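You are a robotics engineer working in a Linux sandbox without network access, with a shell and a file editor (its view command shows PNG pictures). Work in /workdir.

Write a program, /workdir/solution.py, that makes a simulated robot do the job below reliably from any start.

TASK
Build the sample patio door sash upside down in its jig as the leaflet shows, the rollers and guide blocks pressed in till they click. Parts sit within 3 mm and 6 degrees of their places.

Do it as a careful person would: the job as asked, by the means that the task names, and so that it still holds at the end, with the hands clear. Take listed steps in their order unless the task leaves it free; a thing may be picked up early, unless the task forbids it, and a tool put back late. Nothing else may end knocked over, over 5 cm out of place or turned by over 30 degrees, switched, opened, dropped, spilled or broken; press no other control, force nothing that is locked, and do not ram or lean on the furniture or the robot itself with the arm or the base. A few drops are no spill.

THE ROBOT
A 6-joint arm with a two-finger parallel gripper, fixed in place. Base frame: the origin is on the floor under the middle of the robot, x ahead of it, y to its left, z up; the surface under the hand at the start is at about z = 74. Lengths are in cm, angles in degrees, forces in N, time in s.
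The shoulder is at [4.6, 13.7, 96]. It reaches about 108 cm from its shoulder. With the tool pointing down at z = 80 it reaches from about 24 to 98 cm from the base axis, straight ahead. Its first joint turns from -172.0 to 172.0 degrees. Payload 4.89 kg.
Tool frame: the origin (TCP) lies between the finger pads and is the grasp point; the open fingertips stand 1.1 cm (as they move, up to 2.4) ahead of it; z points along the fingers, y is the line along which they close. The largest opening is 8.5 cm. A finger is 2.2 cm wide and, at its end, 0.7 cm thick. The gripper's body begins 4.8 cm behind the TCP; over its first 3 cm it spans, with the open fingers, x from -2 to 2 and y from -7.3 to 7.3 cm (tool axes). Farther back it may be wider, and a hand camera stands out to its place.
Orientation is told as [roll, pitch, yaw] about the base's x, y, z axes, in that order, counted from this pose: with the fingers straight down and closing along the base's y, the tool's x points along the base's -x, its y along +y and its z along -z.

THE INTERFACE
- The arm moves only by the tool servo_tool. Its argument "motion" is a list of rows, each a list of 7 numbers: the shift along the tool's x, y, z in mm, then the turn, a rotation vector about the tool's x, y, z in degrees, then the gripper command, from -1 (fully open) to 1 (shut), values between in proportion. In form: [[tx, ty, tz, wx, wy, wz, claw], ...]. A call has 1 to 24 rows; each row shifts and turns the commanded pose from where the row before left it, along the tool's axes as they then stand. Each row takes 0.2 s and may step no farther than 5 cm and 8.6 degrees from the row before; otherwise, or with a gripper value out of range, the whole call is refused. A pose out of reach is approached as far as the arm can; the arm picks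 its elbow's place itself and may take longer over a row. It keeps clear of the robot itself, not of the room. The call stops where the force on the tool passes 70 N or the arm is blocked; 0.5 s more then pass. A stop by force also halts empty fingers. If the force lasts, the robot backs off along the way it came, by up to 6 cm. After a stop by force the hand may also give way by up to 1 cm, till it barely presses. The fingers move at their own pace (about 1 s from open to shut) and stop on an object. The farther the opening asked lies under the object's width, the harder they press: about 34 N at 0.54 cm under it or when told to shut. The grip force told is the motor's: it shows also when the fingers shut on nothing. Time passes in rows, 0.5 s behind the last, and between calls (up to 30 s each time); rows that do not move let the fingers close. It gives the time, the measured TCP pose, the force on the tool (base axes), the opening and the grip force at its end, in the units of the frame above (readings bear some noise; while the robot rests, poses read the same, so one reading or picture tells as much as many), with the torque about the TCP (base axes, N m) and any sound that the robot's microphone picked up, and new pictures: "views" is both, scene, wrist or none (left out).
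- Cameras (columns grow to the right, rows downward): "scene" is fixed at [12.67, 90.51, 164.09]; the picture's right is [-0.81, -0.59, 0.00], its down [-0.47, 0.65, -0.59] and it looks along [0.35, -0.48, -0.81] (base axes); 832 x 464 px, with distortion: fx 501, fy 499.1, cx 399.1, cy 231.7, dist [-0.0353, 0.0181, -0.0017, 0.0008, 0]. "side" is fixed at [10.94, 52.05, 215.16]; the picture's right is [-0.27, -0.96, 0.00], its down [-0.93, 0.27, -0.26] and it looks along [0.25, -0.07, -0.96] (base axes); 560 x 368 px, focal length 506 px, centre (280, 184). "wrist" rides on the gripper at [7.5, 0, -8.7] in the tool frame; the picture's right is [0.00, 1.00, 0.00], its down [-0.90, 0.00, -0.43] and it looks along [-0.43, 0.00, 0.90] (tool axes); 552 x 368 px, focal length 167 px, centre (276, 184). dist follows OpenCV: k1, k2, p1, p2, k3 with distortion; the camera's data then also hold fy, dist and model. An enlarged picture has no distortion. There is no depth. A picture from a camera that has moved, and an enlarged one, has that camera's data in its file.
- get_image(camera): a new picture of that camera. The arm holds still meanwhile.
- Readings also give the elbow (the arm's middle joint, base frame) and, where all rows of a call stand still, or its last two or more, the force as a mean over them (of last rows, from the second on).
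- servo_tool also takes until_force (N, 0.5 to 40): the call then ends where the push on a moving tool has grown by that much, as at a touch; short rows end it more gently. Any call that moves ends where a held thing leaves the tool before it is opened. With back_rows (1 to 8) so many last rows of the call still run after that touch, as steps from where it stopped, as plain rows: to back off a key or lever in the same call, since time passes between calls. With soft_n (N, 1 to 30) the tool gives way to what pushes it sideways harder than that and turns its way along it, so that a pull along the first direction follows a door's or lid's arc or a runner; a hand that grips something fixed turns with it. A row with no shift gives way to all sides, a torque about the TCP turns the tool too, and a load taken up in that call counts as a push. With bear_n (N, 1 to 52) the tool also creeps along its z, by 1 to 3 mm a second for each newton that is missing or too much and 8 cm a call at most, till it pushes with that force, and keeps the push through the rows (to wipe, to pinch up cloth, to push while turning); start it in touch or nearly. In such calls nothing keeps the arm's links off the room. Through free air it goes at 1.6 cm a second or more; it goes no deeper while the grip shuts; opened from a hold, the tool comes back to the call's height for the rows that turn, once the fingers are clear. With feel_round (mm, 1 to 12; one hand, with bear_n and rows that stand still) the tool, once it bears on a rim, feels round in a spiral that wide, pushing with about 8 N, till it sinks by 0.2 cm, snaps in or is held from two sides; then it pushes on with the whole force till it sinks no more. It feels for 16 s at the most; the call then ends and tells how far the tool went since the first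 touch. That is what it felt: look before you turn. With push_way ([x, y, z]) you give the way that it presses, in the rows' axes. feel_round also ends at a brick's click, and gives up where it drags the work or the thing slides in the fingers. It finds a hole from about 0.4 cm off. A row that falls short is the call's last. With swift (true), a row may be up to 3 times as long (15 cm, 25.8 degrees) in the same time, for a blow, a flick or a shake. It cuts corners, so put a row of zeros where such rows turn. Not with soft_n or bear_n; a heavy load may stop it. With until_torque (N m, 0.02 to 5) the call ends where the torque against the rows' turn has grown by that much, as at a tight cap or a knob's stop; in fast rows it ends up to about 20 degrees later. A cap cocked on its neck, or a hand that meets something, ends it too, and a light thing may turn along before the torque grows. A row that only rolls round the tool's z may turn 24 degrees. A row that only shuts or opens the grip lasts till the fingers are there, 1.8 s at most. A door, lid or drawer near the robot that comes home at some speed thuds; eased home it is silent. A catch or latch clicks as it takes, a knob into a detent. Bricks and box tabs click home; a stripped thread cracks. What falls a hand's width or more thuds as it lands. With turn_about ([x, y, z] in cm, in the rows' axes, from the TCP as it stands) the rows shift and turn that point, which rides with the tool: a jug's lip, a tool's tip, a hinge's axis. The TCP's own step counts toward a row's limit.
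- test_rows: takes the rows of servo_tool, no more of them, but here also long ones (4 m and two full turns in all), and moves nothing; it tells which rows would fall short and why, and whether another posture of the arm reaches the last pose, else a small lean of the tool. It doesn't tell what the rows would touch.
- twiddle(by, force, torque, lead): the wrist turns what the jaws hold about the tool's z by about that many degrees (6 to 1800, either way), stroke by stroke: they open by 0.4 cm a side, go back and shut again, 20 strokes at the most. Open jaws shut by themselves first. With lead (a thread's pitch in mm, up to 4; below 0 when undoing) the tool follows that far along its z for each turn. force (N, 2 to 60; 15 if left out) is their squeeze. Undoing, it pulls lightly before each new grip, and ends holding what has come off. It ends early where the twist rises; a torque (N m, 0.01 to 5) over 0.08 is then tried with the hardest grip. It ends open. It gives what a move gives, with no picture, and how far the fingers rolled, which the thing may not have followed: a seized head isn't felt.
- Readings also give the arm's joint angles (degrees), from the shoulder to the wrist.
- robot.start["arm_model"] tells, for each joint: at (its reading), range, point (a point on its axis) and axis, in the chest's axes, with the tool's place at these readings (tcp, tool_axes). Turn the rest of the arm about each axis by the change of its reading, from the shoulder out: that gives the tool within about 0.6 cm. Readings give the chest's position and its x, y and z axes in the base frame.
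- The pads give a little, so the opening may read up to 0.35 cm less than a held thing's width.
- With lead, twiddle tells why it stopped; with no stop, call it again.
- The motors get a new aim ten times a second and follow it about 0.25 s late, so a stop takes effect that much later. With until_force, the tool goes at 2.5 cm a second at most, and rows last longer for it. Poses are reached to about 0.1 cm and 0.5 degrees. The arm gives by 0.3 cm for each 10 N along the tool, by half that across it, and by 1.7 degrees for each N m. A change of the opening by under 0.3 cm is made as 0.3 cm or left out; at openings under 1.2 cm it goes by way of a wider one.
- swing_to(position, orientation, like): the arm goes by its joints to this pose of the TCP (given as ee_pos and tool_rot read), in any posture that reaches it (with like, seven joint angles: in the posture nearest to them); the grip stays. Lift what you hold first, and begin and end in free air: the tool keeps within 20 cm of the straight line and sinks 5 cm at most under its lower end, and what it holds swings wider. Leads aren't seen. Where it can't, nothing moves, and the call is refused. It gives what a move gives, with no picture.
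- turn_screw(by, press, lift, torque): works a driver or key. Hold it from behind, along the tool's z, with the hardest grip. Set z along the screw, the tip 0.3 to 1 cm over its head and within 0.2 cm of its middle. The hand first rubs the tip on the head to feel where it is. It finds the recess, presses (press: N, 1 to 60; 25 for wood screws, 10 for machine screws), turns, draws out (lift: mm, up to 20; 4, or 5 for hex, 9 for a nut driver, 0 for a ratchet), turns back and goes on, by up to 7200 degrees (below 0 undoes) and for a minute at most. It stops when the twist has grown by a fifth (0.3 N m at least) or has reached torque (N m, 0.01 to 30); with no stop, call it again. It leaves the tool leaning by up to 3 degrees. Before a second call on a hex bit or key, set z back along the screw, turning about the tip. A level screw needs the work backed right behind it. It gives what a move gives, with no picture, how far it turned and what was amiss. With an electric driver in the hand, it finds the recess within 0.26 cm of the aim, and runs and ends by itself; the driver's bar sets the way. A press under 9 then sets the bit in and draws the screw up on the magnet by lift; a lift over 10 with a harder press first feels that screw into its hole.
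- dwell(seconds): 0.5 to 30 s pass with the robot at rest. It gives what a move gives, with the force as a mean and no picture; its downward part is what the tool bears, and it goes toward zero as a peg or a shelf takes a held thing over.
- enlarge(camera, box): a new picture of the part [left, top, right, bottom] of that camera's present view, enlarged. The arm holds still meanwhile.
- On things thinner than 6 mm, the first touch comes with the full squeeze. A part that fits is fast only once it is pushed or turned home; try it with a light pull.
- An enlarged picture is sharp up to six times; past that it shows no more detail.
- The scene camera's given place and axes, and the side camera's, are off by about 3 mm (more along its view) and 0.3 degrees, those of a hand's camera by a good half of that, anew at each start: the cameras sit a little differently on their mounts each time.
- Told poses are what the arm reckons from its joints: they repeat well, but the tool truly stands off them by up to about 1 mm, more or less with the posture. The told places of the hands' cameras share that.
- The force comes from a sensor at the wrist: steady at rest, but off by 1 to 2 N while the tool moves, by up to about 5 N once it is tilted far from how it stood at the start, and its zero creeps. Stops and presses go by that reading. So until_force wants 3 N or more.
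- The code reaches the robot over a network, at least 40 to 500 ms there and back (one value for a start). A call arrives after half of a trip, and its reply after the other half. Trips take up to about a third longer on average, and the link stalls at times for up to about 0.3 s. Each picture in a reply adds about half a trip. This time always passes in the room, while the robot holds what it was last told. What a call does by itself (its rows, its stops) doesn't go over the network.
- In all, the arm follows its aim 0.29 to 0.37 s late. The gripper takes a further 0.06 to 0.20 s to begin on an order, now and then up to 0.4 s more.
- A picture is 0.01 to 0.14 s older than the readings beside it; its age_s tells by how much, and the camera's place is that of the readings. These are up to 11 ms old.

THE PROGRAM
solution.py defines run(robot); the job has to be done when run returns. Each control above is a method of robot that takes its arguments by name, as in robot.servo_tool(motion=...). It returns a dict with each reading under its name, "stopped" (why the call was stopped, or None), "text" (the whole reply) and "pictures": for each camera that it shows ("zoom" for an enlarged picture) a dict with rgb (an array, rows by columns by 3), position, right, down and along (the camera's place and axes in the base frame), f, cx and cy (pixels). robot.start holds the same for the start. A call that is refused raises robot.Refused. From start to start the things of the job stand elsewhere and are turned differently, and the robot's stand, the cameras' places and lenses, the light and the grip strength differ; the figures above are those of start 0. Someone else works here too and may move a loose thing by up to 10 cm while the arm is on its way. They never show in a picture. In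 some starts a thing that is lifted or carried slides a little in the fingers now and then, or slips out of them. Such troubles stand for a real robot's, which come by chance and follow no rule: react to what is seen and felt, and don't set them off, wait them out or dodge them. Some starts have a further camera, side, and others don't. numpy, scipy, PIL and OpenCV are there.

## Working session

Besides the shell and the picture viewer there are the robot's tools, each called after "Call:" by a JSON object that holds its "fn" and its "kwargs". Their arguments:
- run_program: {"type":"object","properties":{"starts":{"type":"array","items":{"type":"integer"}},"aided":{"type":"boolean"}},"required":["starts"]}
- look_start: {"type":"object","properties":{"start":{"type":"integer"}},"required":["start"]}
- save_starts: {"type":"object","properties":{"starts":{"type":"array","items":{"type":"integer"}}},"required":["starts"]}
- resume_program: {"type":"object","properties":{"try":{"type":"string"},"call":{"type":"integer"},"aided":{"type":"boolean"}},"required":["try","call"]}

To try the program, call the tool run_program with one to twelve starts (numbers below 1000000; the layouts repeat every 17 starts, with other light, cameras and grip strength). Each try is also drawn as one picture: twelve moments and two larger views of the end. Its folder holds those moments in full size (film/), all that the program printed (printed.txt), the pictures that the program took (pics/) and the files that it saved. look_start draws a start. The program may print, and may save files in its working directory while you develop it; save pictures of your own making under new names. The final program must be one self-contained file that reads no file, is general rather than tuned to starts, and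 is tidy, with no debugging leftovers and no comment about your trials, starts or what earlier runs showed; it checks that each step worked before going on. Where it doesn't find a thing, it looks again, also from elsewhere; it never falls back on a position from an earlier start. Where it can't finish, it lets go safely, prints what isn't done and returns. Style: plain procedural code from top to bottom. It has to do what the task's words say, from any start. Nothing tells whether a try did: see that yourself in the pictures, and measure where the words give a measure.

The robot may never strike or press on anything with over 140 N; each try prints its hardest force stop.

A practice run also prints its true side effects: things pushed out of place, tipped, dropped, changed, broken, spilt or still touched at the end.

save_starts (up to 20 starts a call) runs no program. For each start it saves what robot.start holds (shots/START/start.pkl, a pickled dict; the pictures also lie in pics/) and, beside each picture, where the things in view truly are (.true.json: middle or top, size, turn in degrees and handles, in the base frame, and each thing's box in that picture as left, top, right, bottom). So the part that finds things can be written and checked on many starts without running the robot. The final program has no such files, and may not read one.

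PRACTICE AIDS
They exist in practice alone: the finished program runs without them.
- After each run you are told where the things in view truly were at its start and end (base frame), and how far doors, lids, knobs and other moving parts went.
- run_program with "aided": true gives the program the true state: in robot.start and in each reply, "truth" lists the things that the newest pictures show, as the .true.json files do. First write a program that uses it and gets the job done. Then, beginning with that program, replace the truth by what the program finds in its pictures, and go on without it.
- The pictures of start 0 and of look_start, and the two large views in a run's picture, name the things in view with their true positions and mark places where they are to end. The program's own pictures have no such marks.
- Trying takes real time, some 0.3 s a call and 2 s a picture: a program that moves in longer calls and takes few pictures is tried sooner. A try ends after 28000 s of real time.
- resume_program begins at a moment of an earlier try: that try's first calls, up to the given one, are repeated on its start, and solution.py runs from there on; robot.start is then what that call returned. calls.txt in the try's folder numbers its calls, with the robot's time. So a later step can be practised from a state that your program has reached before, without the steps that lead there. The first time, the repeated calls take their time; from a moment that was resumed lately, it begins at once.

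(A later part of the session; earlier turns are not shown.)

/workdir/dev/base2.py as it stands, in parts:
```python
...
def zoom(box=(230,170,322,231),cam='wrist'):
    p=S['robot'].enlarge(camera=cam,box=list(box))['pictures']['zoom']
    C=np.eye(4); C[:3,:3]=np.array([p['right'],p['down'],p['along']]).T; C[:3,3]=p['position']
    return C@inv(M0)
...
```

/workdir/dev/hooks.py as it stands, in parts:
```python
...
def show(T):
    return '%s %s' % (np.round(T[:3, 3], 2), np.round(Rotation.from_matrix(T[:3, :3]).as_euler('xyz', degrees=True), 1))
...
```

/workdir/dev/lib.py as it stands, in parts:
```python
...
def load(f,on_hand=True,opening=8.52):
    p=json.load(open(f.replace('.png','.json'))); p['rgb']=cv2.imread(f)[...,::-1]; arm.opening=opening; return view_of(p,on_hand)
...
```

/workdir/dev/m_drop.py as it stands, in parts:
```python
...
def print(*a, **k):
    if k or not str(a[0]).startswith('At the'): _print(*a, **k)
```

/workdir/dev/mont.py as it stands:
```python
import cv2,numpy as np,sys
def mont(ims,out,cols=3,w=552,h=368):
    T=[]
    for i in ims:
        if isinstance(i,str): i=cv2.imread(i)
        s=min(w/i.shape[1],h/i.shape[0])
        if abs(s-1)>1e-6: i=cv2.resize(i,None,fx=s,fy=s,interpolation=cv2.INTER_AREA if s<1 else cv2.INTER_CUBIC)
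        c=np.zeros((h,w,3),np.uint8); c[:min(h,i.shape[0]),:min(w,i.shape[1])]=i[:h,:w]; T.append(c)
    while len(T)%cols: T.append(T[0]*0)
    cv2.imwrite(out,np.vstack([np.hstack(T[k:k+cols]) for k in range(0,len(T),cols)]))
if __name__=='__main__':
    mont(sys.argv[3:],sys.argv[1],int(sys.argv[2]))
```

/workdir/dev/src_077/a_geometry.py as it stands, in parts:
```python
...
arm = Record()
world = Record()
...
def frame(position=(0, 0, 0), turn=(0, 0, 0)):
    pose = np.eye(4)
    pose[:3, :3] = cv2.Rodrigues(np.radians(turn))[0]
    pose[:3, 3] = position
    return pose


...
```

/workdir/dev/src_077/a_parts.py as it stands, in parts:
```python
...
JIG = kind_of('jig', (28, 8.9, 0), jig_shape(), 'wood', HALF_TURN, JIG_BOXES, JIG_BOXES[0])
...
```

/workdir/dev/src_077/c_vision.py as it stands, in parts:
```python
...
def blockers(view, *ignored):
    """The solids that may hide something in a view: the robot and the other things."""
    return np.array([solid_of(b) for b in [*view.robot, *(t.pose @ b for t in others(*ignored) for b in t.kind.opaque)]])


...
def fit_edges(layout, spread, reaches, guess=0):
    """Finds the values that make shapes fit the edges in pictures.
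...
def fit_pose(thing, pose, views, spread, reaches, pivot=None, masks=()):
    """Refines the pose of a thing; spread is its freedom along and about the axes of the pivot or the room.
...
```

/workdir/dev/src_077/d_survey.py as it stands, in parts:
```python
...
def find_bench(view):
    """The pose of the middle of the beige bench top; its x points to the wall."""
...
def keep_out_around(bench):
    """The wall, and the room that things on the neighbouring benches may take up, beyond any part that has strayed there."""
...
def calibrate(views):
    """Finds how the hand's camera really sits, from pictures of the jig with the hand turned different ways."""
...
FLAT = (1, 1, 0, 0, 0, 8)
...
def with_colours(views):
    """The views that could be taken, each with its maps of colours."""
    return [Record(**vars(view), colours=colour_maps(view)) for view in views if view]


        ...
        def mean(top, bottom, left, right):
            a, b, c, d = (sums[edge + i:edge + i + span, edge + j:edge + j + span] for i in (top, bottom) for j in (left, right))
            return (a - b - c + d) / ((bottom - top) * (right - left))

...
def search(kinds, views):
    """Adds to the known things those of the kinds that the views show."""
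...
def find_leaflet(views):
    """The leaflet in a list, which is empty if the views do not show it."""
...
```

```bash
cd /workdir/dev; cat > t36.py <<'EOF'
# calibration, offline, from a run's first pictures
from lib import *
import lib
def first(run):
    d='/workdir/runs/'+run
    pics=sorted(glob.glob(d+'/pics/*zoom.png'),key=lambda f:int(os.path.basename(f).split('_')[0]))
    arm.mount_error=np.eye(4)
    arm.whole_view=load(d+'/pics/000_wrist.png'); arm.aim=arm.whole_view.tool
    vars(arm).update(claw=-1.,snapped=False,load=None)
    vars(world).update(top=74.0, scene_error=np.eye(4), things=[], built={}, failed_grips=[], upset=False, by_edge=False)
    world.whole_view=load(d+'/pics/000_scene.png',False)
    n=lib.note; lib.note=lambda *a:None
    world.bench=find_bench(world.whole_view); world.keep_out=keep_out_around(world.bench)
    V=[load(f) for f in pics[:12]]; views=with_colours(V[:8])
    world.things=find_leaflet(views); search([JIG],views); lib.note=n
    world.leaflet,world.jig=world.things
    return views,V[8:]
if __name__=='__main__':
    for run in sys.argv[1:]:
        views,J=first(run); print(run,end=' '); calibrate(views+J)
        print('    ',show(world.jig.pose),np.array([fit_pose(world.jig,world.jig.pose,[v],(.001,0,0,0,0,0),(.1,)).quality for v in views+J]))
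EOF
python3 t36.py 077_start151 077_start150 077_start149 077_start145 077_start152
```

```text
077_start151 calibration [ 0.21 -0.16 -0.13  0.13 -0.11 -0.05  0.08  0.19 -0.02 -0.02] 0.66
     [78.65 32.78 73.98] [ 0.   0.  90.1] [0.81 0.69 0.73 0.78 0.78 0.71 0.79 0.77 0.66 0.79 0.35 0.37]
077_start150 calibration [ 0.02 -0.06  0.13 -0.05  0.06 -0.01  0.   -0.01 -0.03 -0.04] 0.81
     [63.5  37.54 73.97] [ 0.  0. 90.] [0.85 0.8  0.76 0.82 0.84 0.73 0.77 0.86 0.8  0.82 0.8  0.8 ]
077_start149 calibration [ 0.29 -0.04  0.    0.19 -0.03 -0.23  0.04  0.02 -0.02  0.2 ] 0.80
     [68.45 47.64 73.98] [ 0.   0.  90.1] [0.84 0.8  0.76 0.81 0.83 0.77 0.77 0.85 0.78 0.81 0.81 0.81]
077_start145 calibration [ 0.1   0.11  0.18  0.07  0.02  0.01 -0.01 -0.02 -0.02 -0.23] 0.77
     [63.52 37.61 73.98] [ 0.  0. 90.] [0.82 0.74 0.71 0.8  0.81 0.71 0.71 0.84 0.74 0.79 0.76 0.78]
077_start152 calibration [ 0.06  0.07  0.24  0.1  -0.15  0.11 -0.02 -0.02 -0.02 -0.23] 0.73
     [63.5  37.54 73.98] [ 0.  0. 90.] [0.74 0.67 0.71 0.67 0.79 0.72 0.74 0.73 0.72 0.76 0.74 0.77]
```

View /workdir/runs/077_start151/film.png

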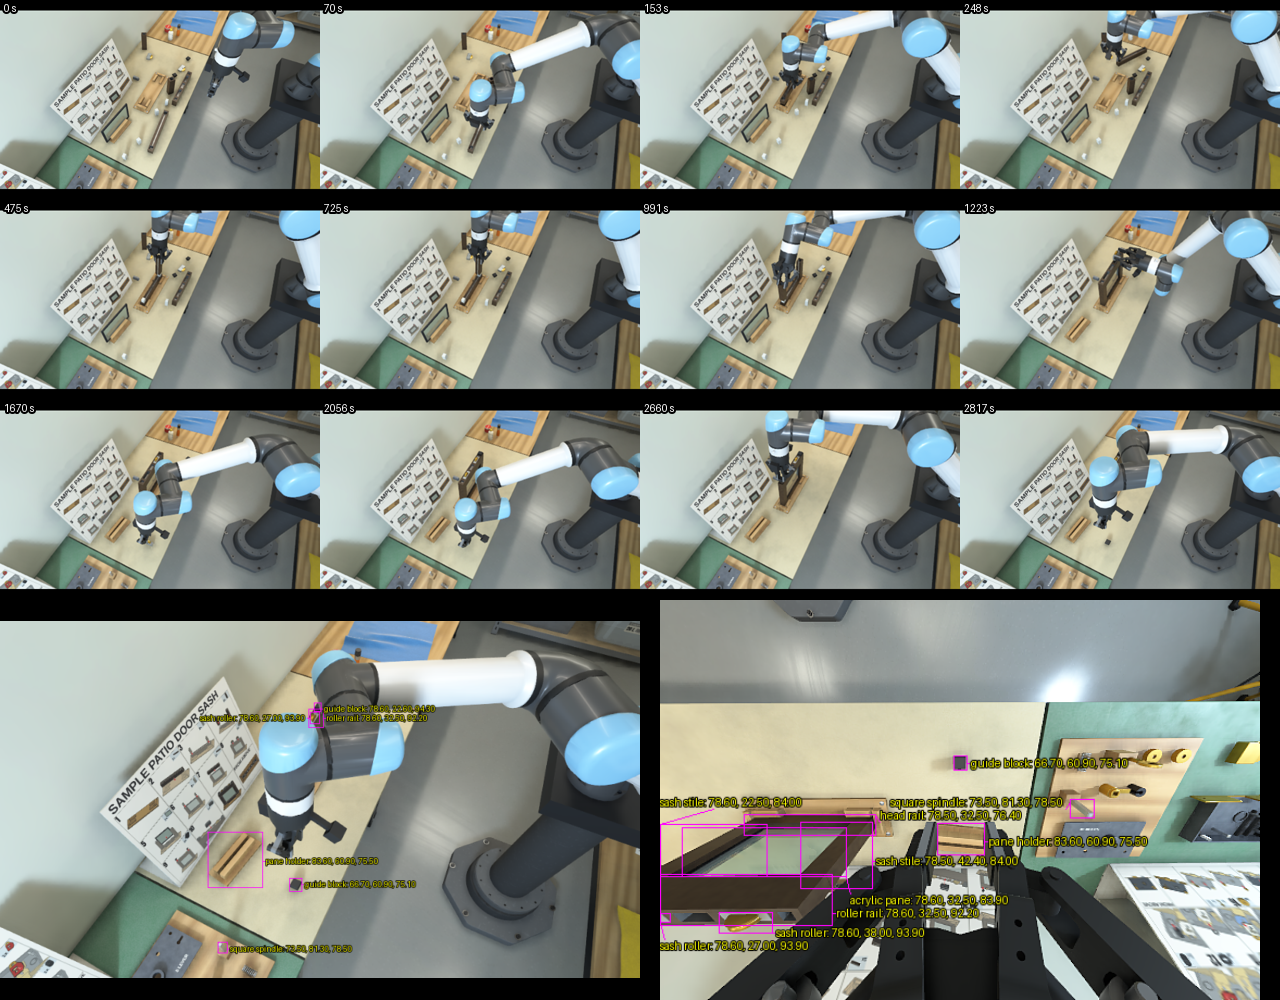

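```bash
cd /workdir/dev; cat > t37.py <<'EOF'
from t36 import *
import time
for run in sys.argv[1:]:
    views,J=first(run); V=views+J
    print(run,show(world.jig.pose))
    for v in J:
        fs=[fit_pose(world.jig,frame((x,y,0))@world.jig.pose,[v],(1,1,0.3,0,0,3),(.5,.3,.15)) for x in (-.6,0,.6) for y in (-.6,0,.6)]
        f=max(fs,key=lambda f:f.evidence); print('  ',show(v.tool),show(f.pose),np.array([g.quality for g in fs]))
    solids=[blockers(v,world.jig) for v in V]; jig=fit_pose(world.jig, world.jig.pose, V[-4:], FLAT, (0.7, 0.5)).pose; print(show(jig))
    def layout(values):
        e,p=frame(values[:3], values[3:6]), jig @ frame(values[6:9], (0, 0, values[9]))
        return [(v, v.told @ e, JIG.shape, p, s) for v, s in zip(V, solids)]
    for x in (-.5,-.25,0,.25,.5):
        for y in (-.5,-.25,0,.25,.5):
            t=time.time(); val,fits=fit_edges(layout, [0.1] * 3 + [0.15] * 3 + [1, 1, 0.03, 3], (0.4, 0.3, 0.25, 0.15, 0.1, 0.1), np.r_[x, y, np.zeros(8)])
            print(x,y,val,fits.mean().round(2),'%.1f'%(time.time()-t))
EOF
python3 t37.py 077_start151
```

```text
077_start151 [78.97 32.68 74.  ] [ 0.   0.  90.1]
   [77.65 25.32 93.19] [-179.9    0.    80.2] [78.46 32.16 73.88] [ 0.  0. 90.] [0.78 0.73 0.62 0.4  0.49 0.29 0.36 0.3  0.28]
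   [84.28 29.89 93.88] [176.1   4.9 164.6] [78.88 32.55 73.91] [ 0.  0. 90.] [0.34 0.4  0.29 0.66 0.81 0.6  0.34 0.43 0.27]
   [81.53 39.72 93.18] [ 179.9   -0.  -110. ] [78.55 33.   73.96] [ 0.   0.  90.1] [0.6  0.74 0.7  0.41 0.53 0.46 0.26 0.34 0.28]
   [72.21 35.81 93.21] [-179.9    0.2  -24.9] [78.1  32.71 73.89] [ 0.  0. 90.] [0.53 0.79 0.64 0.3  0.42 0.33 0.27 0.37 0.33]
[78.84 32.7  74.  ] [ 0.   0.  90.1]
-0.5 -0.5 [-0.18 -0.5  -0.17 -0.21 -0.18 -0.05  0.03  0.23 -0.01 -0.06] 0.54 0.3
-0.5 -0.25 [-0.16  0.03  0.04  0.37 -0.11 -0.03  0.07  0.14 -0.02 -0.03] 0.56 0.3
-0.5 0 [-0.14  0.05  0.02  0.39 -0.1  -0.04  0.07  0.15 -0.02 -0.02] 0.57 0.3
-0.5 0.25 [-0.36  0.38  0.12  0.54  0.04  0.02  0.01 -0.07  0.01 -0.01] 0.54 0.3
-0.5 0.5 [-0.33  0.02 -0.22 -0.8  -0.14 -0.    0.06 -0.19 -0.01 -0.13] 0.37 0.3
-0.25 -0.5 [-0.02 -0.22 -0.16  0.26 -0.08 -0.03 -0.1   0.36 -0.04 -0.03] 0.75 0.3
-0.25 -0.25 [-0.19 -0.12  0.1   0.3   0.08  0.02 -0.1   0.2  -0.02 -0.  ] 0.65 0.3
-0.25 0 [-0.24 -0.06  0.1   0.33  0.14  0.05 -0.08  0.17 -0.02  0.  ] 0.64 0.3
-0.25 0.25 [-0.34  0.18  0.04  0.45  0.2   0.08 -0.12  0.07 -0.   -0.  ] 0.63 0.3
-0.25 0.5 [-0.16  0.37  0.07 -0.04  0.03  0.19 -0.05  0.06  0.   -0.19] 0.4 0.3
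0 -0.5 [-0.01 -0.22 -0.17  0.26 -0.08 -0.05 -0.1   0.37 -0.04 -0.02] 0.77 0.3
0 -0.25 [-0.01 -0.22 -0.17  0.26 -0.08 -0.05 -0.1   0.37 -0.04 -0.02] 0.78 0.3
0 0 [ 0.1   0.01 -0.1   0.26 -0.14 -0.06 -0.08  0.12 -0.01 -0.04] 0.62 0.3
0 0.25 [-0.17  0.15  0.03  0.34  0.18  0.07  0.02  0.    0.    0.01] 0.6 0.3
0 0.5 [-0.33  0.39  0.03 -0.05  0.38  0.43  0.09  0.06  0.   -0.28] 0.4 0.3
0.25 -0.5 [ 0.21 -0.16 -0.13  0.13 -0.11 -0.05  0.08  0.19 -0.02 -0.02] 0.66 0.3
0.25 -0.25 [ 0.21 -0.16 -0.13  0.13 -0.11 -0.05  0.08  0.19 -0.02 -0.02] 0.66 0.3
0.25 0 [ 0.21 -0.16 -0.13  0.13 -0.11 -0.05  0.08  0.19 -0.02 -0.03] 0.66 0.3
0.25 0.25 [ 0.35  0.4   0.09  0.54 -0.32 -0.28 -0.05 -0.05  0.01  0.06] 0.51 0.3
0.25 0.5 [ 0.44  0.2  -0.01 -0.25 -0.48  0.14  0.    0.14  0.01 -0.27] 0.4 0.3
0.5 -0.5 [ 0.17 -0.33  0.13  0.04  0.01 -0.   -0.07  0.16 -0.   -0.  ] 0.56 0.3
0.5 -0.25 [ 0.21 -0.1  -0.13  0.06  0.18  0.06 -0.06  0.07  0.01 -0.01] 0.54 0.3
0.5 0 [ 0.48  0.01 -0.13  0.   -0.08 -0.05 -0.05 -0.07  0.03 -0.02] 0.52 0.3
0.5 0.25 [ 0.47  0.25 -0.02  0.32  0.   -0.24 -0.02 -0.02  0.    0.19] 0.44 0.3
0.5 0.5 [ 0.46  0.33 -0.27 -0.3  -0.14 -0.05 -0.02  0.04 -0.01 -0.04] 0.37 0.3
```

```bash
cd /workdir && ls && wc -l src/*.py && cat src/d_survey.py
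```

```text
dev
pics
runs
shots
solution.py
src
start0
   145 src/a_geometry.py
    88 src/a_parts.py
   277 src/b_arm.py
   176 src/c_vision.py
   514 src/d_survey.py
   293 src/e_grasp.py
   592 src/f_task.py
  2085 total


# ---------------------------------------------------------------- finding the bench

BENCH_DEPTH, BENCH_WIDTH = 48, 84
BENCH_TINT = np.array([0.05, -0.2])


def tints(image):
    """Brightness, red over green and blue over green, all as logarithms."""
    logs = np.log(image + 10)
    return np.stack([logs.mean(-1), logs[..., 0] - logs[..., 1], logs[..., 2] - logs[..., 1]], -1)


def grid(pose, half_x, half_y, cell):
    x, y = np.meshgrid(*[np.arange(-half + cell / 2, half, cell) for half in (half_x, half_y)], indexing='ij')
    return apply(pose, np.stack([x, y, 0 * x], -1))


def find_bench(view):
    """The pose of the middle of the beige bench top; its x points to the wall."""
    outline = np.zeros((BENCH_DEPTH + 8, BENCH_WIDTH + 8), 'f4')
    outline[4:-4, 4:-4] = 1
    front, sides = np.zeros_like(outline), np.zeros_like(outline)
    front[3:5, 4:-4] = 0.5 / BENCH_WIDTH
    sides[4:-4, [3, 4, -5, -4]] = 0.25 / BENCH_DEPTH
    patch = outline / outline.sum() - 0.5 * (1 - outline) / (1 - outline).sum()
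    best = (-np.inf, None)
    for yaw in range(-15, 16, 3):
        points = grid(frame((60, 0, world.top), (0, 0, yaw)), 70, 120, 1)
        seen = tints(sample(view.image, project(view, points)))
        beige = np.nan_to_num(np.exp(-(((seen[..., 1:] - BENCH_TINT) / 0.11) ** 2).sum(-1) / 2)).astype('f4')
        steps = [np.minimum(np.nan_to_num(norm(np.gradient(seen, axis=k), axis=-1)), 0.15).astype('f4') for k in (0, 1)]
        score = cv2.filter2D(beige, -1, patch) + cv2.filter2D(steps[0], -1, 2 * front) + cv2.filter2D(steps[1], -1, 2 * sides)
        if score.max() > best[0]:
            best = (score.max(), frame(points.reshape(-1, 3)[score.argmax()] - [0.5, 0.5, 0], (0, 0, yaw)))
    note('bench', float(best[0]), show(best[1]))  #DEV
    return best[1]


def refine_bench(views):
    """The bench's pose, set by its front edge."""
    front = Record(edges=rim(rectangle(BENCH_DEPTH / 2, BENCH_WIDTH / 2), 0.01).edges[1:2], solids=[])
    bench = Record(kind=Record(shape=front))
    fits = [fit_pose(bench, world.bench @ frame((x, 0, 0)), views, (0.2, 0, 0, 0, 0, 0.1), (0.3,)) for x in np.arange(-3, 3.1, 0.3)]
    return max(fits, key=lambda fit: fit.evidence).pose


def keep_out_around(bench):
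    """The wall, and the room that things on the neighbouring benches may take up, beyond any part that has strayed there."""
    back, side = BENCH_DEPTH / 2, BENCH_WIDTH / 2
    boxes = [box((back - 0.5, back + 40), (-200, 200), (-70, 150))]
    parts = [inv(bench) @ thing.pose @ thing.kind.bulk for thing in loose_parts()]
    for sign in (-1, 1):
        free = max([side + 2.5] + [sign * part[1, 3] + extent(part)[1] + 1 for part in parts])
        boxes += [box((-back, back), sign * np.array([free, side + 60]), (0, 11)),
                  box((4, back), sign * np.array([max(free, side + 6), side + 60]), (0, 33))]
    return bench @ np.array(boxes)


def looking(eye, target, yaw):
    """The tool pose with the camera at eye and the fingers parallel to its line of sight to the target."""
    sight = unit(target - eye)
    lean = unit(np.cross([0, 0, -1], sight)) * np.degrees(np.arccos(-sight[2]))
    return frame(eye, lean) @ turned(z=yaw) @ POINTING_DOWN @ frame(-NOMINAL_MOUNT[:3, 3])


def usable(poses, carried, around, margin):
    joints, reached = joints_for(poses)
    boxes = arm_boxes(joints[reached], carried)
    reached[reached] = (clearance(boxes, around) > margin) & (off_bench(boxes) > margin)
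    return reached


def look_from(eye, target, yaw, zoom=1.75):
    """A picture of the target from the nearest spot to eye that the arm can get to, or None."""
    inward = unit((arm.shoulder - eye) * [1, 1, 0])
    shifts = sorted((inward * back + [0, 0, up] for back in range(0, 40, 3) for up in range(0, 20, 3)), key=norm)
    poses = np.array([looking(eye + shift, target, yaw) for shift in shifts])
    for pose in poses[usable(poses, carried_boxes(), obstacles(), 2.5)][:3]:
        if route(arm.aim, pose, carried_boxes(), obstacles()):
            travel(pose)
            return photo(zoom, target if zoom > 1.75 else None)
    return None


def survey_views(shift):
    """Pictures of the whole bench from a row of spots before it and a row above it."""
    spots = [(-25, -28), (6, -30), (6, -6), (-25, -4), (-25, 20), (5, 18), (2, 38), (-25, 40)]
    ends = apply(world.bench, [(0, -30, 0), (0, 30, 0)])
    if norm(ends - arm.aim[:3, 3], axis=1).argmin():
        spots.reverse()
    return with_colours([look_from(apply(world.bench, (x + shift, y - shift, 42)), apply(world.bench, (-5, 0.8 * y, 0)), 0)
                         for x, y in spots])


def calibrate(views):
    """Finds how the hand's camera really sits, from pictures of the jig with the hand turned different ways."""
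    solids = [blockers(view, world.jig) for view in views]
    jig = fit_pose(world.jig, world.jig.pose, views[-4:], FLAT, (0.7, 0.5)).pose

    def poses(values):
        return frame(values[:3], values[3:6]), jig @ frame(values[6:9], (0, 0, values[9]))

    def layout(values):
        error, pose = poses(values)
        return [(view, view.told @ error, JIG.shape, pose, s) for view, s in zip(views, solids)]

    def attempt(x, y):
        return fit_edges(layout, [0.1] * 3 + [0.15] * 3 + [1, 1, 0.03, 3], (0.4, 0.3, 0.25, 0.15, 0.1, 0.1), np.r_[x, y, np.zeros(8)])

    values, fits = max(itertools.starmap(attempt, [(0, 0), *rectangle(0.25, 0.25)]), key=lambda fit: fit[1].mean())
    note('calibration', values, float(fits.mean()))  #DEV
    arm.mount_error, world.jig.pose = poses(values)


def calibrate_scene(view, things):
    """Finds how the fixed camera really looks, from things whose places are known. Tells whether they fit."""
    solids = [blockers(view, thing) for thing in things]

    def error(values):
        return frame(values[:3], values[3:])

    def layout(values):
        return [(view, view.told @ error(values), thing.kind.shape, thing.pose, s) for thing, s in zip(things, solids)]

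    tries = [fit_edges(layout, [0.1, 0.1, 0.15, 0.3, 0.3, 0.1], (0.5, 0.3, 0.2, 0.12), np.r_[0, 0, 0, x, y, 0])
             for x, y in itertools.product((-0.6, -0.3, 0, 0.3, 0.6), repeat=2)]
    values, fits = max(tries, key=lambda fit: fit[1].mean())
    note('scene calibration', values, float(fits.mean()), len(fits))  #DEV
    world.scene_error = error(values)
    return fits.mean() > 0.4 and len(fits) > 60


# ---------------------------------------------------------------- finding things on the bench

CELL = 0.25
SLICE = (BENCH_DEPTH / 2 + 3, BENCH_WIDTH / 2 + 9)
FLAT = (1, 1, 0, 0, 0, 8)


def ramp(values, low, high):
    return np.clip((values - low) / (high - low), 0, 1)


def against_bench(view):
    """The tints of a view, less those of the bare bench nearby."""
    seen = tints(cv2.GaussianBlur(view.image, (0, 0), 0.8))
    on_bench = sample(seen, project(view, grid(world.bench, 23, 41, 0.5))).reshape(-1, 3)
    on_bench = on_bench[norm(on_bench[:, 1:] - BENCH_TINT, axis=1) < 0.2]
    seen -= np.median(on_bench if len(on_bench) > 50 else seen.reshape(-1, 3), 0)
    for _ in range(2):
        small = seen[2::4, 2::4]
        bare = np.exp(-((small / [0.25, 0.035, 0.05]) ** 2).sum(-1, keepdims=True)).astype('f4')
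        drift = cv2.GaussianBlur(small * bare, (0, 0), 10) / (cv2.GaussianBlur(bare, (0, 0), 10)[..., None] + 0.02)
        seen -= cv2.resize(drift, seen.shape[1::-1])
    return seen


def colour_maps(view):
    """For each colour, how well a pixel goes with it: 1 if it has it, 0 on the bench, 0.4 on other things."""
    light, red, blue = against_bench(view).transpose(2, 0, 1)
    dark = ramp(3 * (red + blue) - light, 0.5, 0.75) * ramp(light, -0.25, -0.4)
    neutral = ramp(blue - red / 2, 0.05, 0.11)
    silver = neutral * ramp(light, -0.75, -0.55)
    maps = dict(dark=dark, silver=silver, white=silver * ramp(light, -0.3, -0.05), grey=silver * ramp(light, 0.2, 0),
                wood=ramp(red - blue, 0.12, 0.22) * ramp(light, -1.1, -0.8))
    other = 0.4 * np.max([neutral, *maps.values()], 0)
    green = -red - 0.3 * blue
    glass = ramp(green, 0.05, 0.1) * ramp(green, 0.23, 0.19) * ramp(light, -0.9, -0.7)
    return dict(glass=glass.astype('f4'), **{colour: np.maximum(share, other).astype('f4') for colour, share in maps.items()})


def with_colours(views):
    """The views that could be taken, each with its maps of colours."""
    return [Record(**vars(view), colours=colour_maps(view)) for view in views if view]


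def covered(view, boxes):
    """The pixels that some boxes take up."""
    mask = np.zeros(view.image.shape[:2], 'u1')
    camera = camera_of(view)
    corners = np.array(list(itertools.product((-1, 1), repeat=3)))
    lattice = np.array([a + (b - a) * k / 8 for a, b in itertools.combinations(corners, 2) if norm(a - b) == 2 for k in range(9)])
    for some_box in boxes:
        points = apply(some_box, lattice)
        points = points[(points - camera[:3, 3]) @ camera[:3, 2] > 1]
        if len(points):
            cv2.fillConvexPoly(mask, cv2.convexHull(np.round(project(view, points)).astype('i4')), 1)
    return cv2.dilate(mask, np.ones((3, 3))) > 0


def unexplained(view, colour, things):
    """A view's map of a colour, with gaps where the robot and some things are."""
    return np.where(covered(view, [*view.robot, *(t.pose @ b for t in things for b in t.kind.boxes)]), np.nan, view.colours[colour])


def colour_slice(views, maps, height):
    """How well all views agree on a colour, over a plane at some height above the bench."""
    points = grid(raised(world.bench, height), *SLICE, CELL)
    corners = points[[0, 0, -1, -1], [0, -1, 0, -1]]
    cells = np.array([[0, 0], [1, 0], [0, 1], [1, 1]]) * (np.array(points.shape[1::-1]) - 1)
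    logs = []
    for view, share in zip(views, maps):
        camera = camera_of(view)
        lens = np.array([[view.focal[0], 0, view.centre[0]], [0, view.focal[1], view.centre[1]], [0, 0, 1]])
        warp = np.linalg.lstsq(np.c_[cells, np.ones(4)], apply(inv(camera), corners) @ lens.T, rcond=None)[0].T
        logs.append(np.log(0.08 + cv2.warpPerspective(share, warp, points.shape[1::-1], borderValue=np.nan,
                                                      flags=cv2.INTER_LINEAR | cv2.WARP_INVERSE_MAP)))
    count = np.isfinite(logs).sum(0)
    return np.where(count > 0, np.exp((np.nansum(logs, 0) + 0.5 * np.log(0.3)) / (count + 0.5)) - 0.08, 0).astype('f4')


def rectangles_in(plane, half, yaws, wanted, open_sides=(0, 1, 2, 3)):
    """Where rectangles of a size stand out from a slice: (score, pose on the bench), best first."""
    span = int(norm(plane.shape)) + 1
    inner = np.maximum(np.round((np.array(half) - 0.2) / CELL).astype(int), 1)
    near = inner + 3
    far = near + 3
    strips = [(near[0], far[0], -inner[1], inner[1]), (-far[0], -near[0], -inner[1], inner[1]),
              (-inner[0], inner[0], near[1], far[1]), (-inner[0], inner[0], -far[1], -near[1])]
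    peaks, edge = [], far.max()
    for yaw in yaws:
        warp = cv2.getRotationMatrix2D((span / 2 - 0.5, span / 2 - 0.5), yaw, 1)
        warp[:, 2] += np.array(plane.shape[::-1]) / 2 - span / 2
        sums = cv2.integral(np.pad(cv2.warpAffine(plane, warp, (span, span), flags=cv2.INTER_LINEAR | cv2.WARP_INVERSE_MAP), edge),
                            sdepth=cv2.CV_32F)

        def mean(top, bottom, left, right):
            a, b, c, d = (sums[edge + i:edge + i + span, edge + j:edge + j + span] for i in (top, bottom) for j in (left, right))
            return (a - b - c + d) / ((bottom - top) * (right - left))

        sides = np.array([mean(*strips[k]) for k in open_sides])
        score = mean(-inner[0], inner[0], -inner[1], inner[1]) - 0.5 * (sides.max(0) + sides.mean(0))
        for _ in range(wanted):
            _, best, _, (column, row) = cv2.minMaxLoc(score)
            cv2.circle(score, (column, row), int(max(inner.min() * 2, inner.max(), 6)), -1, -1)
            peaks.append((best, world.bench @ turned(z=yaw) @ frame(np.array([row - span / 2, column - span / 2, 0]) * CELL)))
    chosen = []
    for score, pose in sorted(peaks, key=lambda peak: -peak[0]):
        if score > 0.15 and all(norm(pose[:3, 3] - other[:3, 3]) > max(min(half), 0.5 * max(half), 1.5) for _, other in chosen):
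            chosen.append((score, pose))
    return chosen[:wanted]


def part_of(kind, pose):
    return Record(kind=kind, pose=pose, built=False, doubtful=False, merit=0, shifts=0)


def same_pose(kind, a, b, distance=0.5, angle=10):
    return any((apart(a, b @ turn) < (distance, angle)).all() for turn in kind.alike)


def resting_ways(kind):
    """Turns that bring each axis of a thing up, leaving out those that make no difference."""
    if kind in (JIG, HOLDER):
        return [turned()]
    return [turned(), turned(x=90), turned(y=90)][:2 if kind.half[0] == kind.half[1] else 3]


def standing(kind, way, foot):
    """The pose of a thing that stands in a way on a spot."""
    return foot @ frame((0, 0, np.abs(way[2, :3]) @ kind.half)) @ way


def on_wheel(kind, pose):
    return kind is ROLLER and pose[2, 2] < -0.5


def nearest_way(kind, pose):
    """The way of standing on a face that is most like a pose."""
    return max((way for way in FACES_UP if not on_wheel(kind, way)), key=lambda way: way[2, :3] @ pose[2, :3])


def settled(kind, pose):
    """The pose on the bench that is most like a pose."""
    way = nearest_way(kind, pose)
    return standing(kind, way, level(pose @ inv(way), world.top))


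def underside(kind, pose):
    return apply(pose, kind.shape.edges[:, 0])[:, 2].min()


def flips(kind, pose, slack=0.01):
    """The pose of a thing, and the different ones in which it takes up the same room, give or take slack."""
    half, poses = extent(kind.bulk), [pose]
    for turn in [] if kind in (JIG, HOLDER) else CUBE_TURNS:
        other = pose @ frame(kind.bulk[:3, 3]) @ turn @ frame(-kind.bulk[:3, 3])
        other = raised(other, lowest(pose @ kind.bulk[None]) - lowest(other @ kind.bulk[None]))
        fills = np.abs(extent(turn @ kind.bulk) - half).max() < slack
        if fills and underside(kind, other) > world.top - 0.7 and not any(same_pose(kind, other, p) for p in poses):
            poses.append(other)
    return poses


def colour_at(point, colour, views):
    shares = [sample(view.colours[colour], project(view, point)[None, None])[0, 0] for view in views]
    return np.mean([share for share in shares if np.isfinite(share)] or [0])


def best_fit(thing, poses, views, spread, reaches):
    """The best fit of a thing from several first guesses, whichever way round it is.

    A roller's wheel has to show its colour. The seal looks much the same upside down, which is the less likely way.
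    """
    def worth(fit):
        wheel = colour_at(apply(fit.pose, (0, 0, 1.2)), 'wood', views) if thing.kind is ROLLER else 1
        inverted = thing.kind is SEAL and fit.pose[2, 2] < -0.5
        return fit.evidence - abs(fit.evidence) * (0.7 * (1 - wheel) + 0.22 * inverted)

    rough = max((fit_pose(thing, pose, views, spread, reaches[:-1]) for pose in poses), key=lambda fit: fit.evidence)
    return max((fit_pose(thing, pose, views, spread, reaches[1:]) for pose in flips(thing.kind, rough.pose)), key=worth)


def candidates(kind, way, views, maps, wanted):
    """Things of a kind that may be resting in a way, each with a merit."""
    bulk = standing(kind, way, np.eye(4)) @ kind.bulk
    half = extent(bulk)
    plane = colour_slice(views, maps, bulk[2, 3] + half[2] - 0.15)
    period = 90 if half[0] == half[1] else 180
    spots = rectangles_in(plane, half[:2], np.arange(0, period, np.clip(np.degrees(0.4 / half[:2].max()), 2, 12)), wanted)
    if half[:2].max() < 1.3 * half[:2].min() < 3:
        nudges = [turned(z=yaw) for yaw in range(0, period, 30)]
    else:
        nudges = [frame(np.eye(3)[half[:2].argmin()] * shift) for shift in (0, -0.45, 0.45)]
        nudges += [turned(z=yaw) for yaw in (-3, 3) if half[:2].max() > 4]
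    upright_pane = kind is PANE and way[2, 2] > 0.5
    if upright_pane:
        spots += [(0.8, t.pose) for t in world.things if t.kind is HOLDER]
        spots += [(score, raised(spot, BOARD)) for score, spot in spots]
        nudges = [frame((shift, 0, 0), (lean, 0, 0)) for shift in (0, -0.8, 0.8) for lean in (-2, 2)]
    found = []
    for score, spot in spots:
        thing = part_of(kind, spot)
        poses = [standing(kind, way, spot @ nudge @ frame(bulk[:3, 3] * [-1, -1, 0])) for nudge in nudges]
        fit = best_fit(thing, poses, views, (1, 1, 0, 2, 2, 8) if upright_pane else FLAT, (0.6, 0.35, 0.2))
        thing.pose, thing.quality, thing.merit = fit.pose, fit.quality, score * fit.quality ** 2
        if abs(apply(inv(world.bench), fit.pose[:3, 3])[0]) < BENCH_DEPTH / 2 - 0.3:
            found.append(thing)
    return found


def strayed(pose):
    """Whether a pose is on a neighbouring bench, where other things may look like a part."""
    return abs(apply(inv(world.bench), pose[:3, 3])[1]) > BENCH_WIDTH / 2 + 1


def may_lean(thing):
    """A guide block on its side may lie level or lean on its stem."""
    return thing.kind is GUIDE and abs(thing.pose[2, 2]) < 0.9


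def missing(kind):
    return dict((k.name, count) for k, count in STOCK)[kind.name] - sum(t.kind is kind for t in world.things)


def search(kinds, views):
    """Adds to the known things those of the kinds that the views show."""
    for _ in range(2):
        maps = {kind.name: [unexplained(view, kind.colour, world.things) for view in views] for kind in kinds if missing(kind)}
        found = [thing for kind in kinds if missing(kind) for way in resting_ways(kind)
                 for thing in candidates(kind, way, views, maps[kind.name], missing(kind) + 1 + 3 * world.upset)]
        count = len(world.things)
        for thing in sorted(found, key=lambda t: strayed(t.pose) - t.merit):
            taken = [t.pose @ t.kind.boxes for t in world.things if {t.kind.name, thing.kind.name} != {PANE.name, HOLDER.name}]
            free = clearance((thing.pose @ thing.kind.boxes)[None], np.concatenate(taken))[0] > -0.3
            if free and thing.merit > .04: note('   cand', thing.kind.name, show(thing.pose), float(thing.quality), float(thing.merit), missing(thing.kind))  #DEV
            if free and missing(thing.kind) and thing.quality > 0.42 and thing.merit > 0.08:
                thing.doubtful = (thing.quality < 0.55 or strayed(thing.pose) or may_lean(thing)) and thing.kind not in (JIG, HOLDER)
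                world.things.append(thing)
        if len(world.things) == count:
            break


def find_leaflet(views):
    """The leaflet in a list, which is empty if the views do not show it."""
    plane = colour_slice(views, [view.colours['silver'] for view in views], 0.5)
    leaflet = part_of(LEAFLET, world.bench)
    for score, spot in rectangles_in(plane, (1.5, 21), np.arange(-30, 31, 2), 4, open_sides=(1, 3)):
        fit = fit_pose(leaflet, spot @ frame((-1.5, 0, 0)), views, FLAT, (1.5, 1, 0.6, 0.3))
        if abs(apply(inv(world.bench), fit.pose[:3, 3])[0]) < BENCH_DEPTH / 2 - 5 and score * fit.quality > leaflet.merit:
            leaflet.pose, leaflet.merit = fit.pose, score * fit.quality
    return [leaflet] if leaflet.merit > 0.1 else []


# ---------------------------------------------------------------- finding parts that have fallen

FREE = (0.5, 0.5, 0.5, 8, 8, 8)
ON_STEM = frame((0, 0, -0.15), (68, 0, 0))


def skin_of(kind):
    """Spots on the faces that have a part's colour, and their normals, scaled by each spot's share of the outline."""
    spots, normals = [], []
    boxes = [GLASS] if kind is PANE else [kind.bulk] if kind is ROLLER else kind.boxes
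    for face in (some_box @ turn for some_box in boxes for turn in FACES_UP):
        half = norm(face[:3, :2], axis=0)
        steps = [(np.arange(count) + 0.5) / count * 2 - 1 for count in np.clip(np.round(half / 0.35), 1, 10)]
        on_face = apply(face, list(itertools.product(*steps, [1])))
        spots += [*on_face]
        normals += [unit(face[:3, 2]) * half.prod() / len(on_face)] * len(on_face)
    return np.array(spots), 4 * np.array(normals) / norm(normals, axis=1).sum()


def stray_colour(kind, views):
    """For each view, where a part's colour shows over the bench and is not accounted for. The pane is told by its glass."""
    things = [t for t in world.things if t.kind.colour != 'wood' and not (kind is PANE and t.kind is LEAFLET)]
    room = world.bench @ box((-24, 24), (-42, 42), (-0.1, 25 if kind is PANE else 0))
    colour = 'glass' if kind is PANE else kind.colour
    return [np.where(covered(view, [room]), unexplained(view, colour, things), np.nan) for view in views]


def stray_spots(kind, views):
    """The few spots on or a little over the bench that have a part's colour from all sides."""
    heights, maps = (0.6, 3, 6, 10, 15) if kind is PANE else (0.6, 1.6, 2.8, 4.2, 6), stray_colour(kind, views)
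    shares = np.array([cv2.blur(colour_slice(views, maps, height), (4, 4)) for height in heights]).ravel()
    points = np.array([grid(raised(world.bench, height), *SLICE, CELL) for height in heights]).reshape(-1, 3)
    spots = []
    while len(spots) < 3 and shares.max() > 0.4:
        spots.append(points[shares.argmax()])
        shares[norm((points - spots[-1])[:, :2], axis=1) < 1.5 + kind.half.max()] = 0
    return spots


def best_covers(kind, spot, views, guess):
    """The poses at a spot in which a part's outline best covers its colour, found by trial, and how well they do."""
    spots, normals = skin_of(kind)
    maps = [np.nan_to_num(2 * share - 1, nan=-0.1) for share in stray_colour(kind, views)]
    chance = np.random.default_rng(0)
    levers = np.sqrt((spots ** 2).sum(1).mean() - (spots ** 2).mean(0))

    def cover(turns, places):
        points = spots @ turns.transpose(0, 2, 1) + places[:, None]
        sunk = np.maximum(world.top - points[..., 2].min(1), 0)
        points[..., 2] += sunk[:, None]
        places[:, 2] += sunk
        areas = np.array([np.einsum('pij,pi->pj', turns, unit(camera_of(view)[:3, 3] - places)) @ normals.T for view in views]).clip(0)
        return (areas * [sample(share, project(view, points), 0) for view, share in zip(views, maps)]).sum(2).mean(0)

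    turns = Rotation.from_quat(chance.normal(size=(4000, 4))).as_matrix()
    places = spot - np.einsum('pij,pj->pi', turns, chance.choice(spots, 4000)) + chance.normal(0, 0.4, (4000, 3))
    if guess:
        turns[0], places[0] = guess.pose[:3, :3], guess.pose[:3, 3]
    best = cover(turns, places).argsort()[-12:]
    for noise in np.geomspace(0.6, 0.06, 14):
        steps = chance.normal(0, noise, (12, 50, 6)) * (np.arange(50) > 0)[:, None]
        turns = turns[best].repeat(50, 0) @ Rotation.from_rotvec(steps[..., 3:].reshape(-1, 3) / levers).as_matrix()
        places = (places[best, None] + 0.6 * steps[..., :3]).reshape(-1, 3)
        covers = cover(turns, places)
        best = covers.reshape(12, 50).argmax(1) + 50 * np.arange(12)
    best = best[np.argsort(-covers[best])[:6]]
    return [np.r_[np.c_[turns[k], places[k]], [[0, 0, 0, 1]]] for k in best], covers[best[0]]


def could_rest(kind, pose):
    """Whether a part at a pose is over the bench, stands on something and is not inside anything."""
    gaps = [clearance((pose @ kind.boxes)[None], t.pose @ t.kind.boxes)[0] for t in world.things]
    over_bench = (np.abs(apply(inv(world.bench), pose[:3, 3])[:2]) < (BENCH_DEPTH / 2 + 0.5, SLICE[1])).all()
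    return over_bench and min(gaps) > -0.8 - 0.2 * kind.half.max() and min(*gaps, underside(kind, pose) - world.top) < 0.7


def locate(kind, spot, views, guess=None):
    """A part at a spot in whatever pose fits best. It lies flat on the bench if that fits about as well."""
    poses, cover = best_covers(kind, spot, views, guess)
    poses += [guess.pose, fit_pose(part_of(kind, guess.pose), guess.pose, views, FLAT, (2, 1, 0.5)).pose] if guess else []
    if kind is GUIDE and guess:
        poses += [settled(kind, guess.pose) @ inv(nearest_way(kind, guess.pose)) @ turn @ ON_STEM for turn in QUARTER_TURNS]
    thing = part_of(kind, poses[0])
    fit = best_fit(thing, poses, views, FREE, (0.5, 0.3, 0.2, 0.12))
    flats = [standing(kind, way, level(fit.pose @ inv(way), world.top)) for way in FACES_UP if not on_wheel(kind, way)]
    flat = best_fit(thing, flats, views, FLAT, (0.5, 0.3, 0.2, 0.12))
    fit = flat if flat.quality > 0.9 * fit.quality and flat.count > 0.5 * fit.count else fit
    support = max(cover, 4 * (fit.quality - 0.44) * (fit.count > 150), 0)
    thing.pose, thing.quality, thing.merit = fit.pose, fit.quality, support * fit.quality * could_rest(kind, fit.pose)
    note('   locate', kind.name, len(views), show(fit.pose), 'cover', float(cover), 'q', float(fit.quality), fit.count, 'merit', float(thing.merit), versus(thing, fit.pose))  #DEV
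    return thing


def views_round(spot, large):
    """Close pictures of a spot from the sides from which it can be seen."""
    solids = [solid_of(t.pose @ b) for t in world.things for b in t.kind.boxes]
    eyes = [spot + (32 if large else 24) * turned(z=yaw)[:3, :3] @ unit(np.array([0.7, 0, 1])) for yaw in range(0, 360, 45)]
    eyes = [eye for eye in eyes if not hidden(spot[None] + [0, 0, 0.5], eye, solids)[0]]
    eyes = [spot + [0, 0, 30]] + eyes[::2 if len(eyes) > 5 else 1]
    return with_colours([look_from(eye, spot, 0, 1.8 if large else 3) for eye in eyes])


def examine(guess):
    """Looks closely from several sides at where a part is thought to be, and notes what is found there."""
    world.things = others(guess)
    unseen = box((-24, 24), (-42, 42), (0, 14 if missing(STILE) or missing(PANE) else 4))
    world.keep_out = np.array([*world.keep_out, *guess.pose @ guess.kind.boxes, world.bench @ unseen])
    close = views_round(guess.pose[:3, 3], guess.kind.half.max() > 3)
    world.keep_out = keep_out_around(world.bench)
    spot = apply(guess.pose, guess.kind.boxes[0][:3, 3])
    found = [locate(kind, spot, close, guess) for kind, _ in STOCK[2:] if missing(kind) and close]
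    best = max(found, key=lambda t: t.merit, default=None)
    if best and best.quality > 0.39 and best.merit > (0.12 if best.quality > 0.5 else 0.2):
        world.things.append(best)


def find_fallen(views):
    """Takes a close look at the parts that are in doubt, and at spots where a missing part may lie in any pose."""
    checked = []
    for _ in range(8):
        guesses = [t for t in world.things if t.doubtful]
        guesses = guesses or [locate(kind, spot, views) for kind, _ in STOCK[2:] if missing(kind) for spot in stray_spots(kind, views)]
        guesses = [t for t in guesses if t.doubtful or (t.merit > 0.03 and all(apart(t.pose, pose)[0] > 2 for pose in checked))]
        if not guesses:
            return
        guess = max(guesses, key=lambda t: t.merit)
        checked += [] if guess.doubtful else [guess.pose]
        examine(guess)
```

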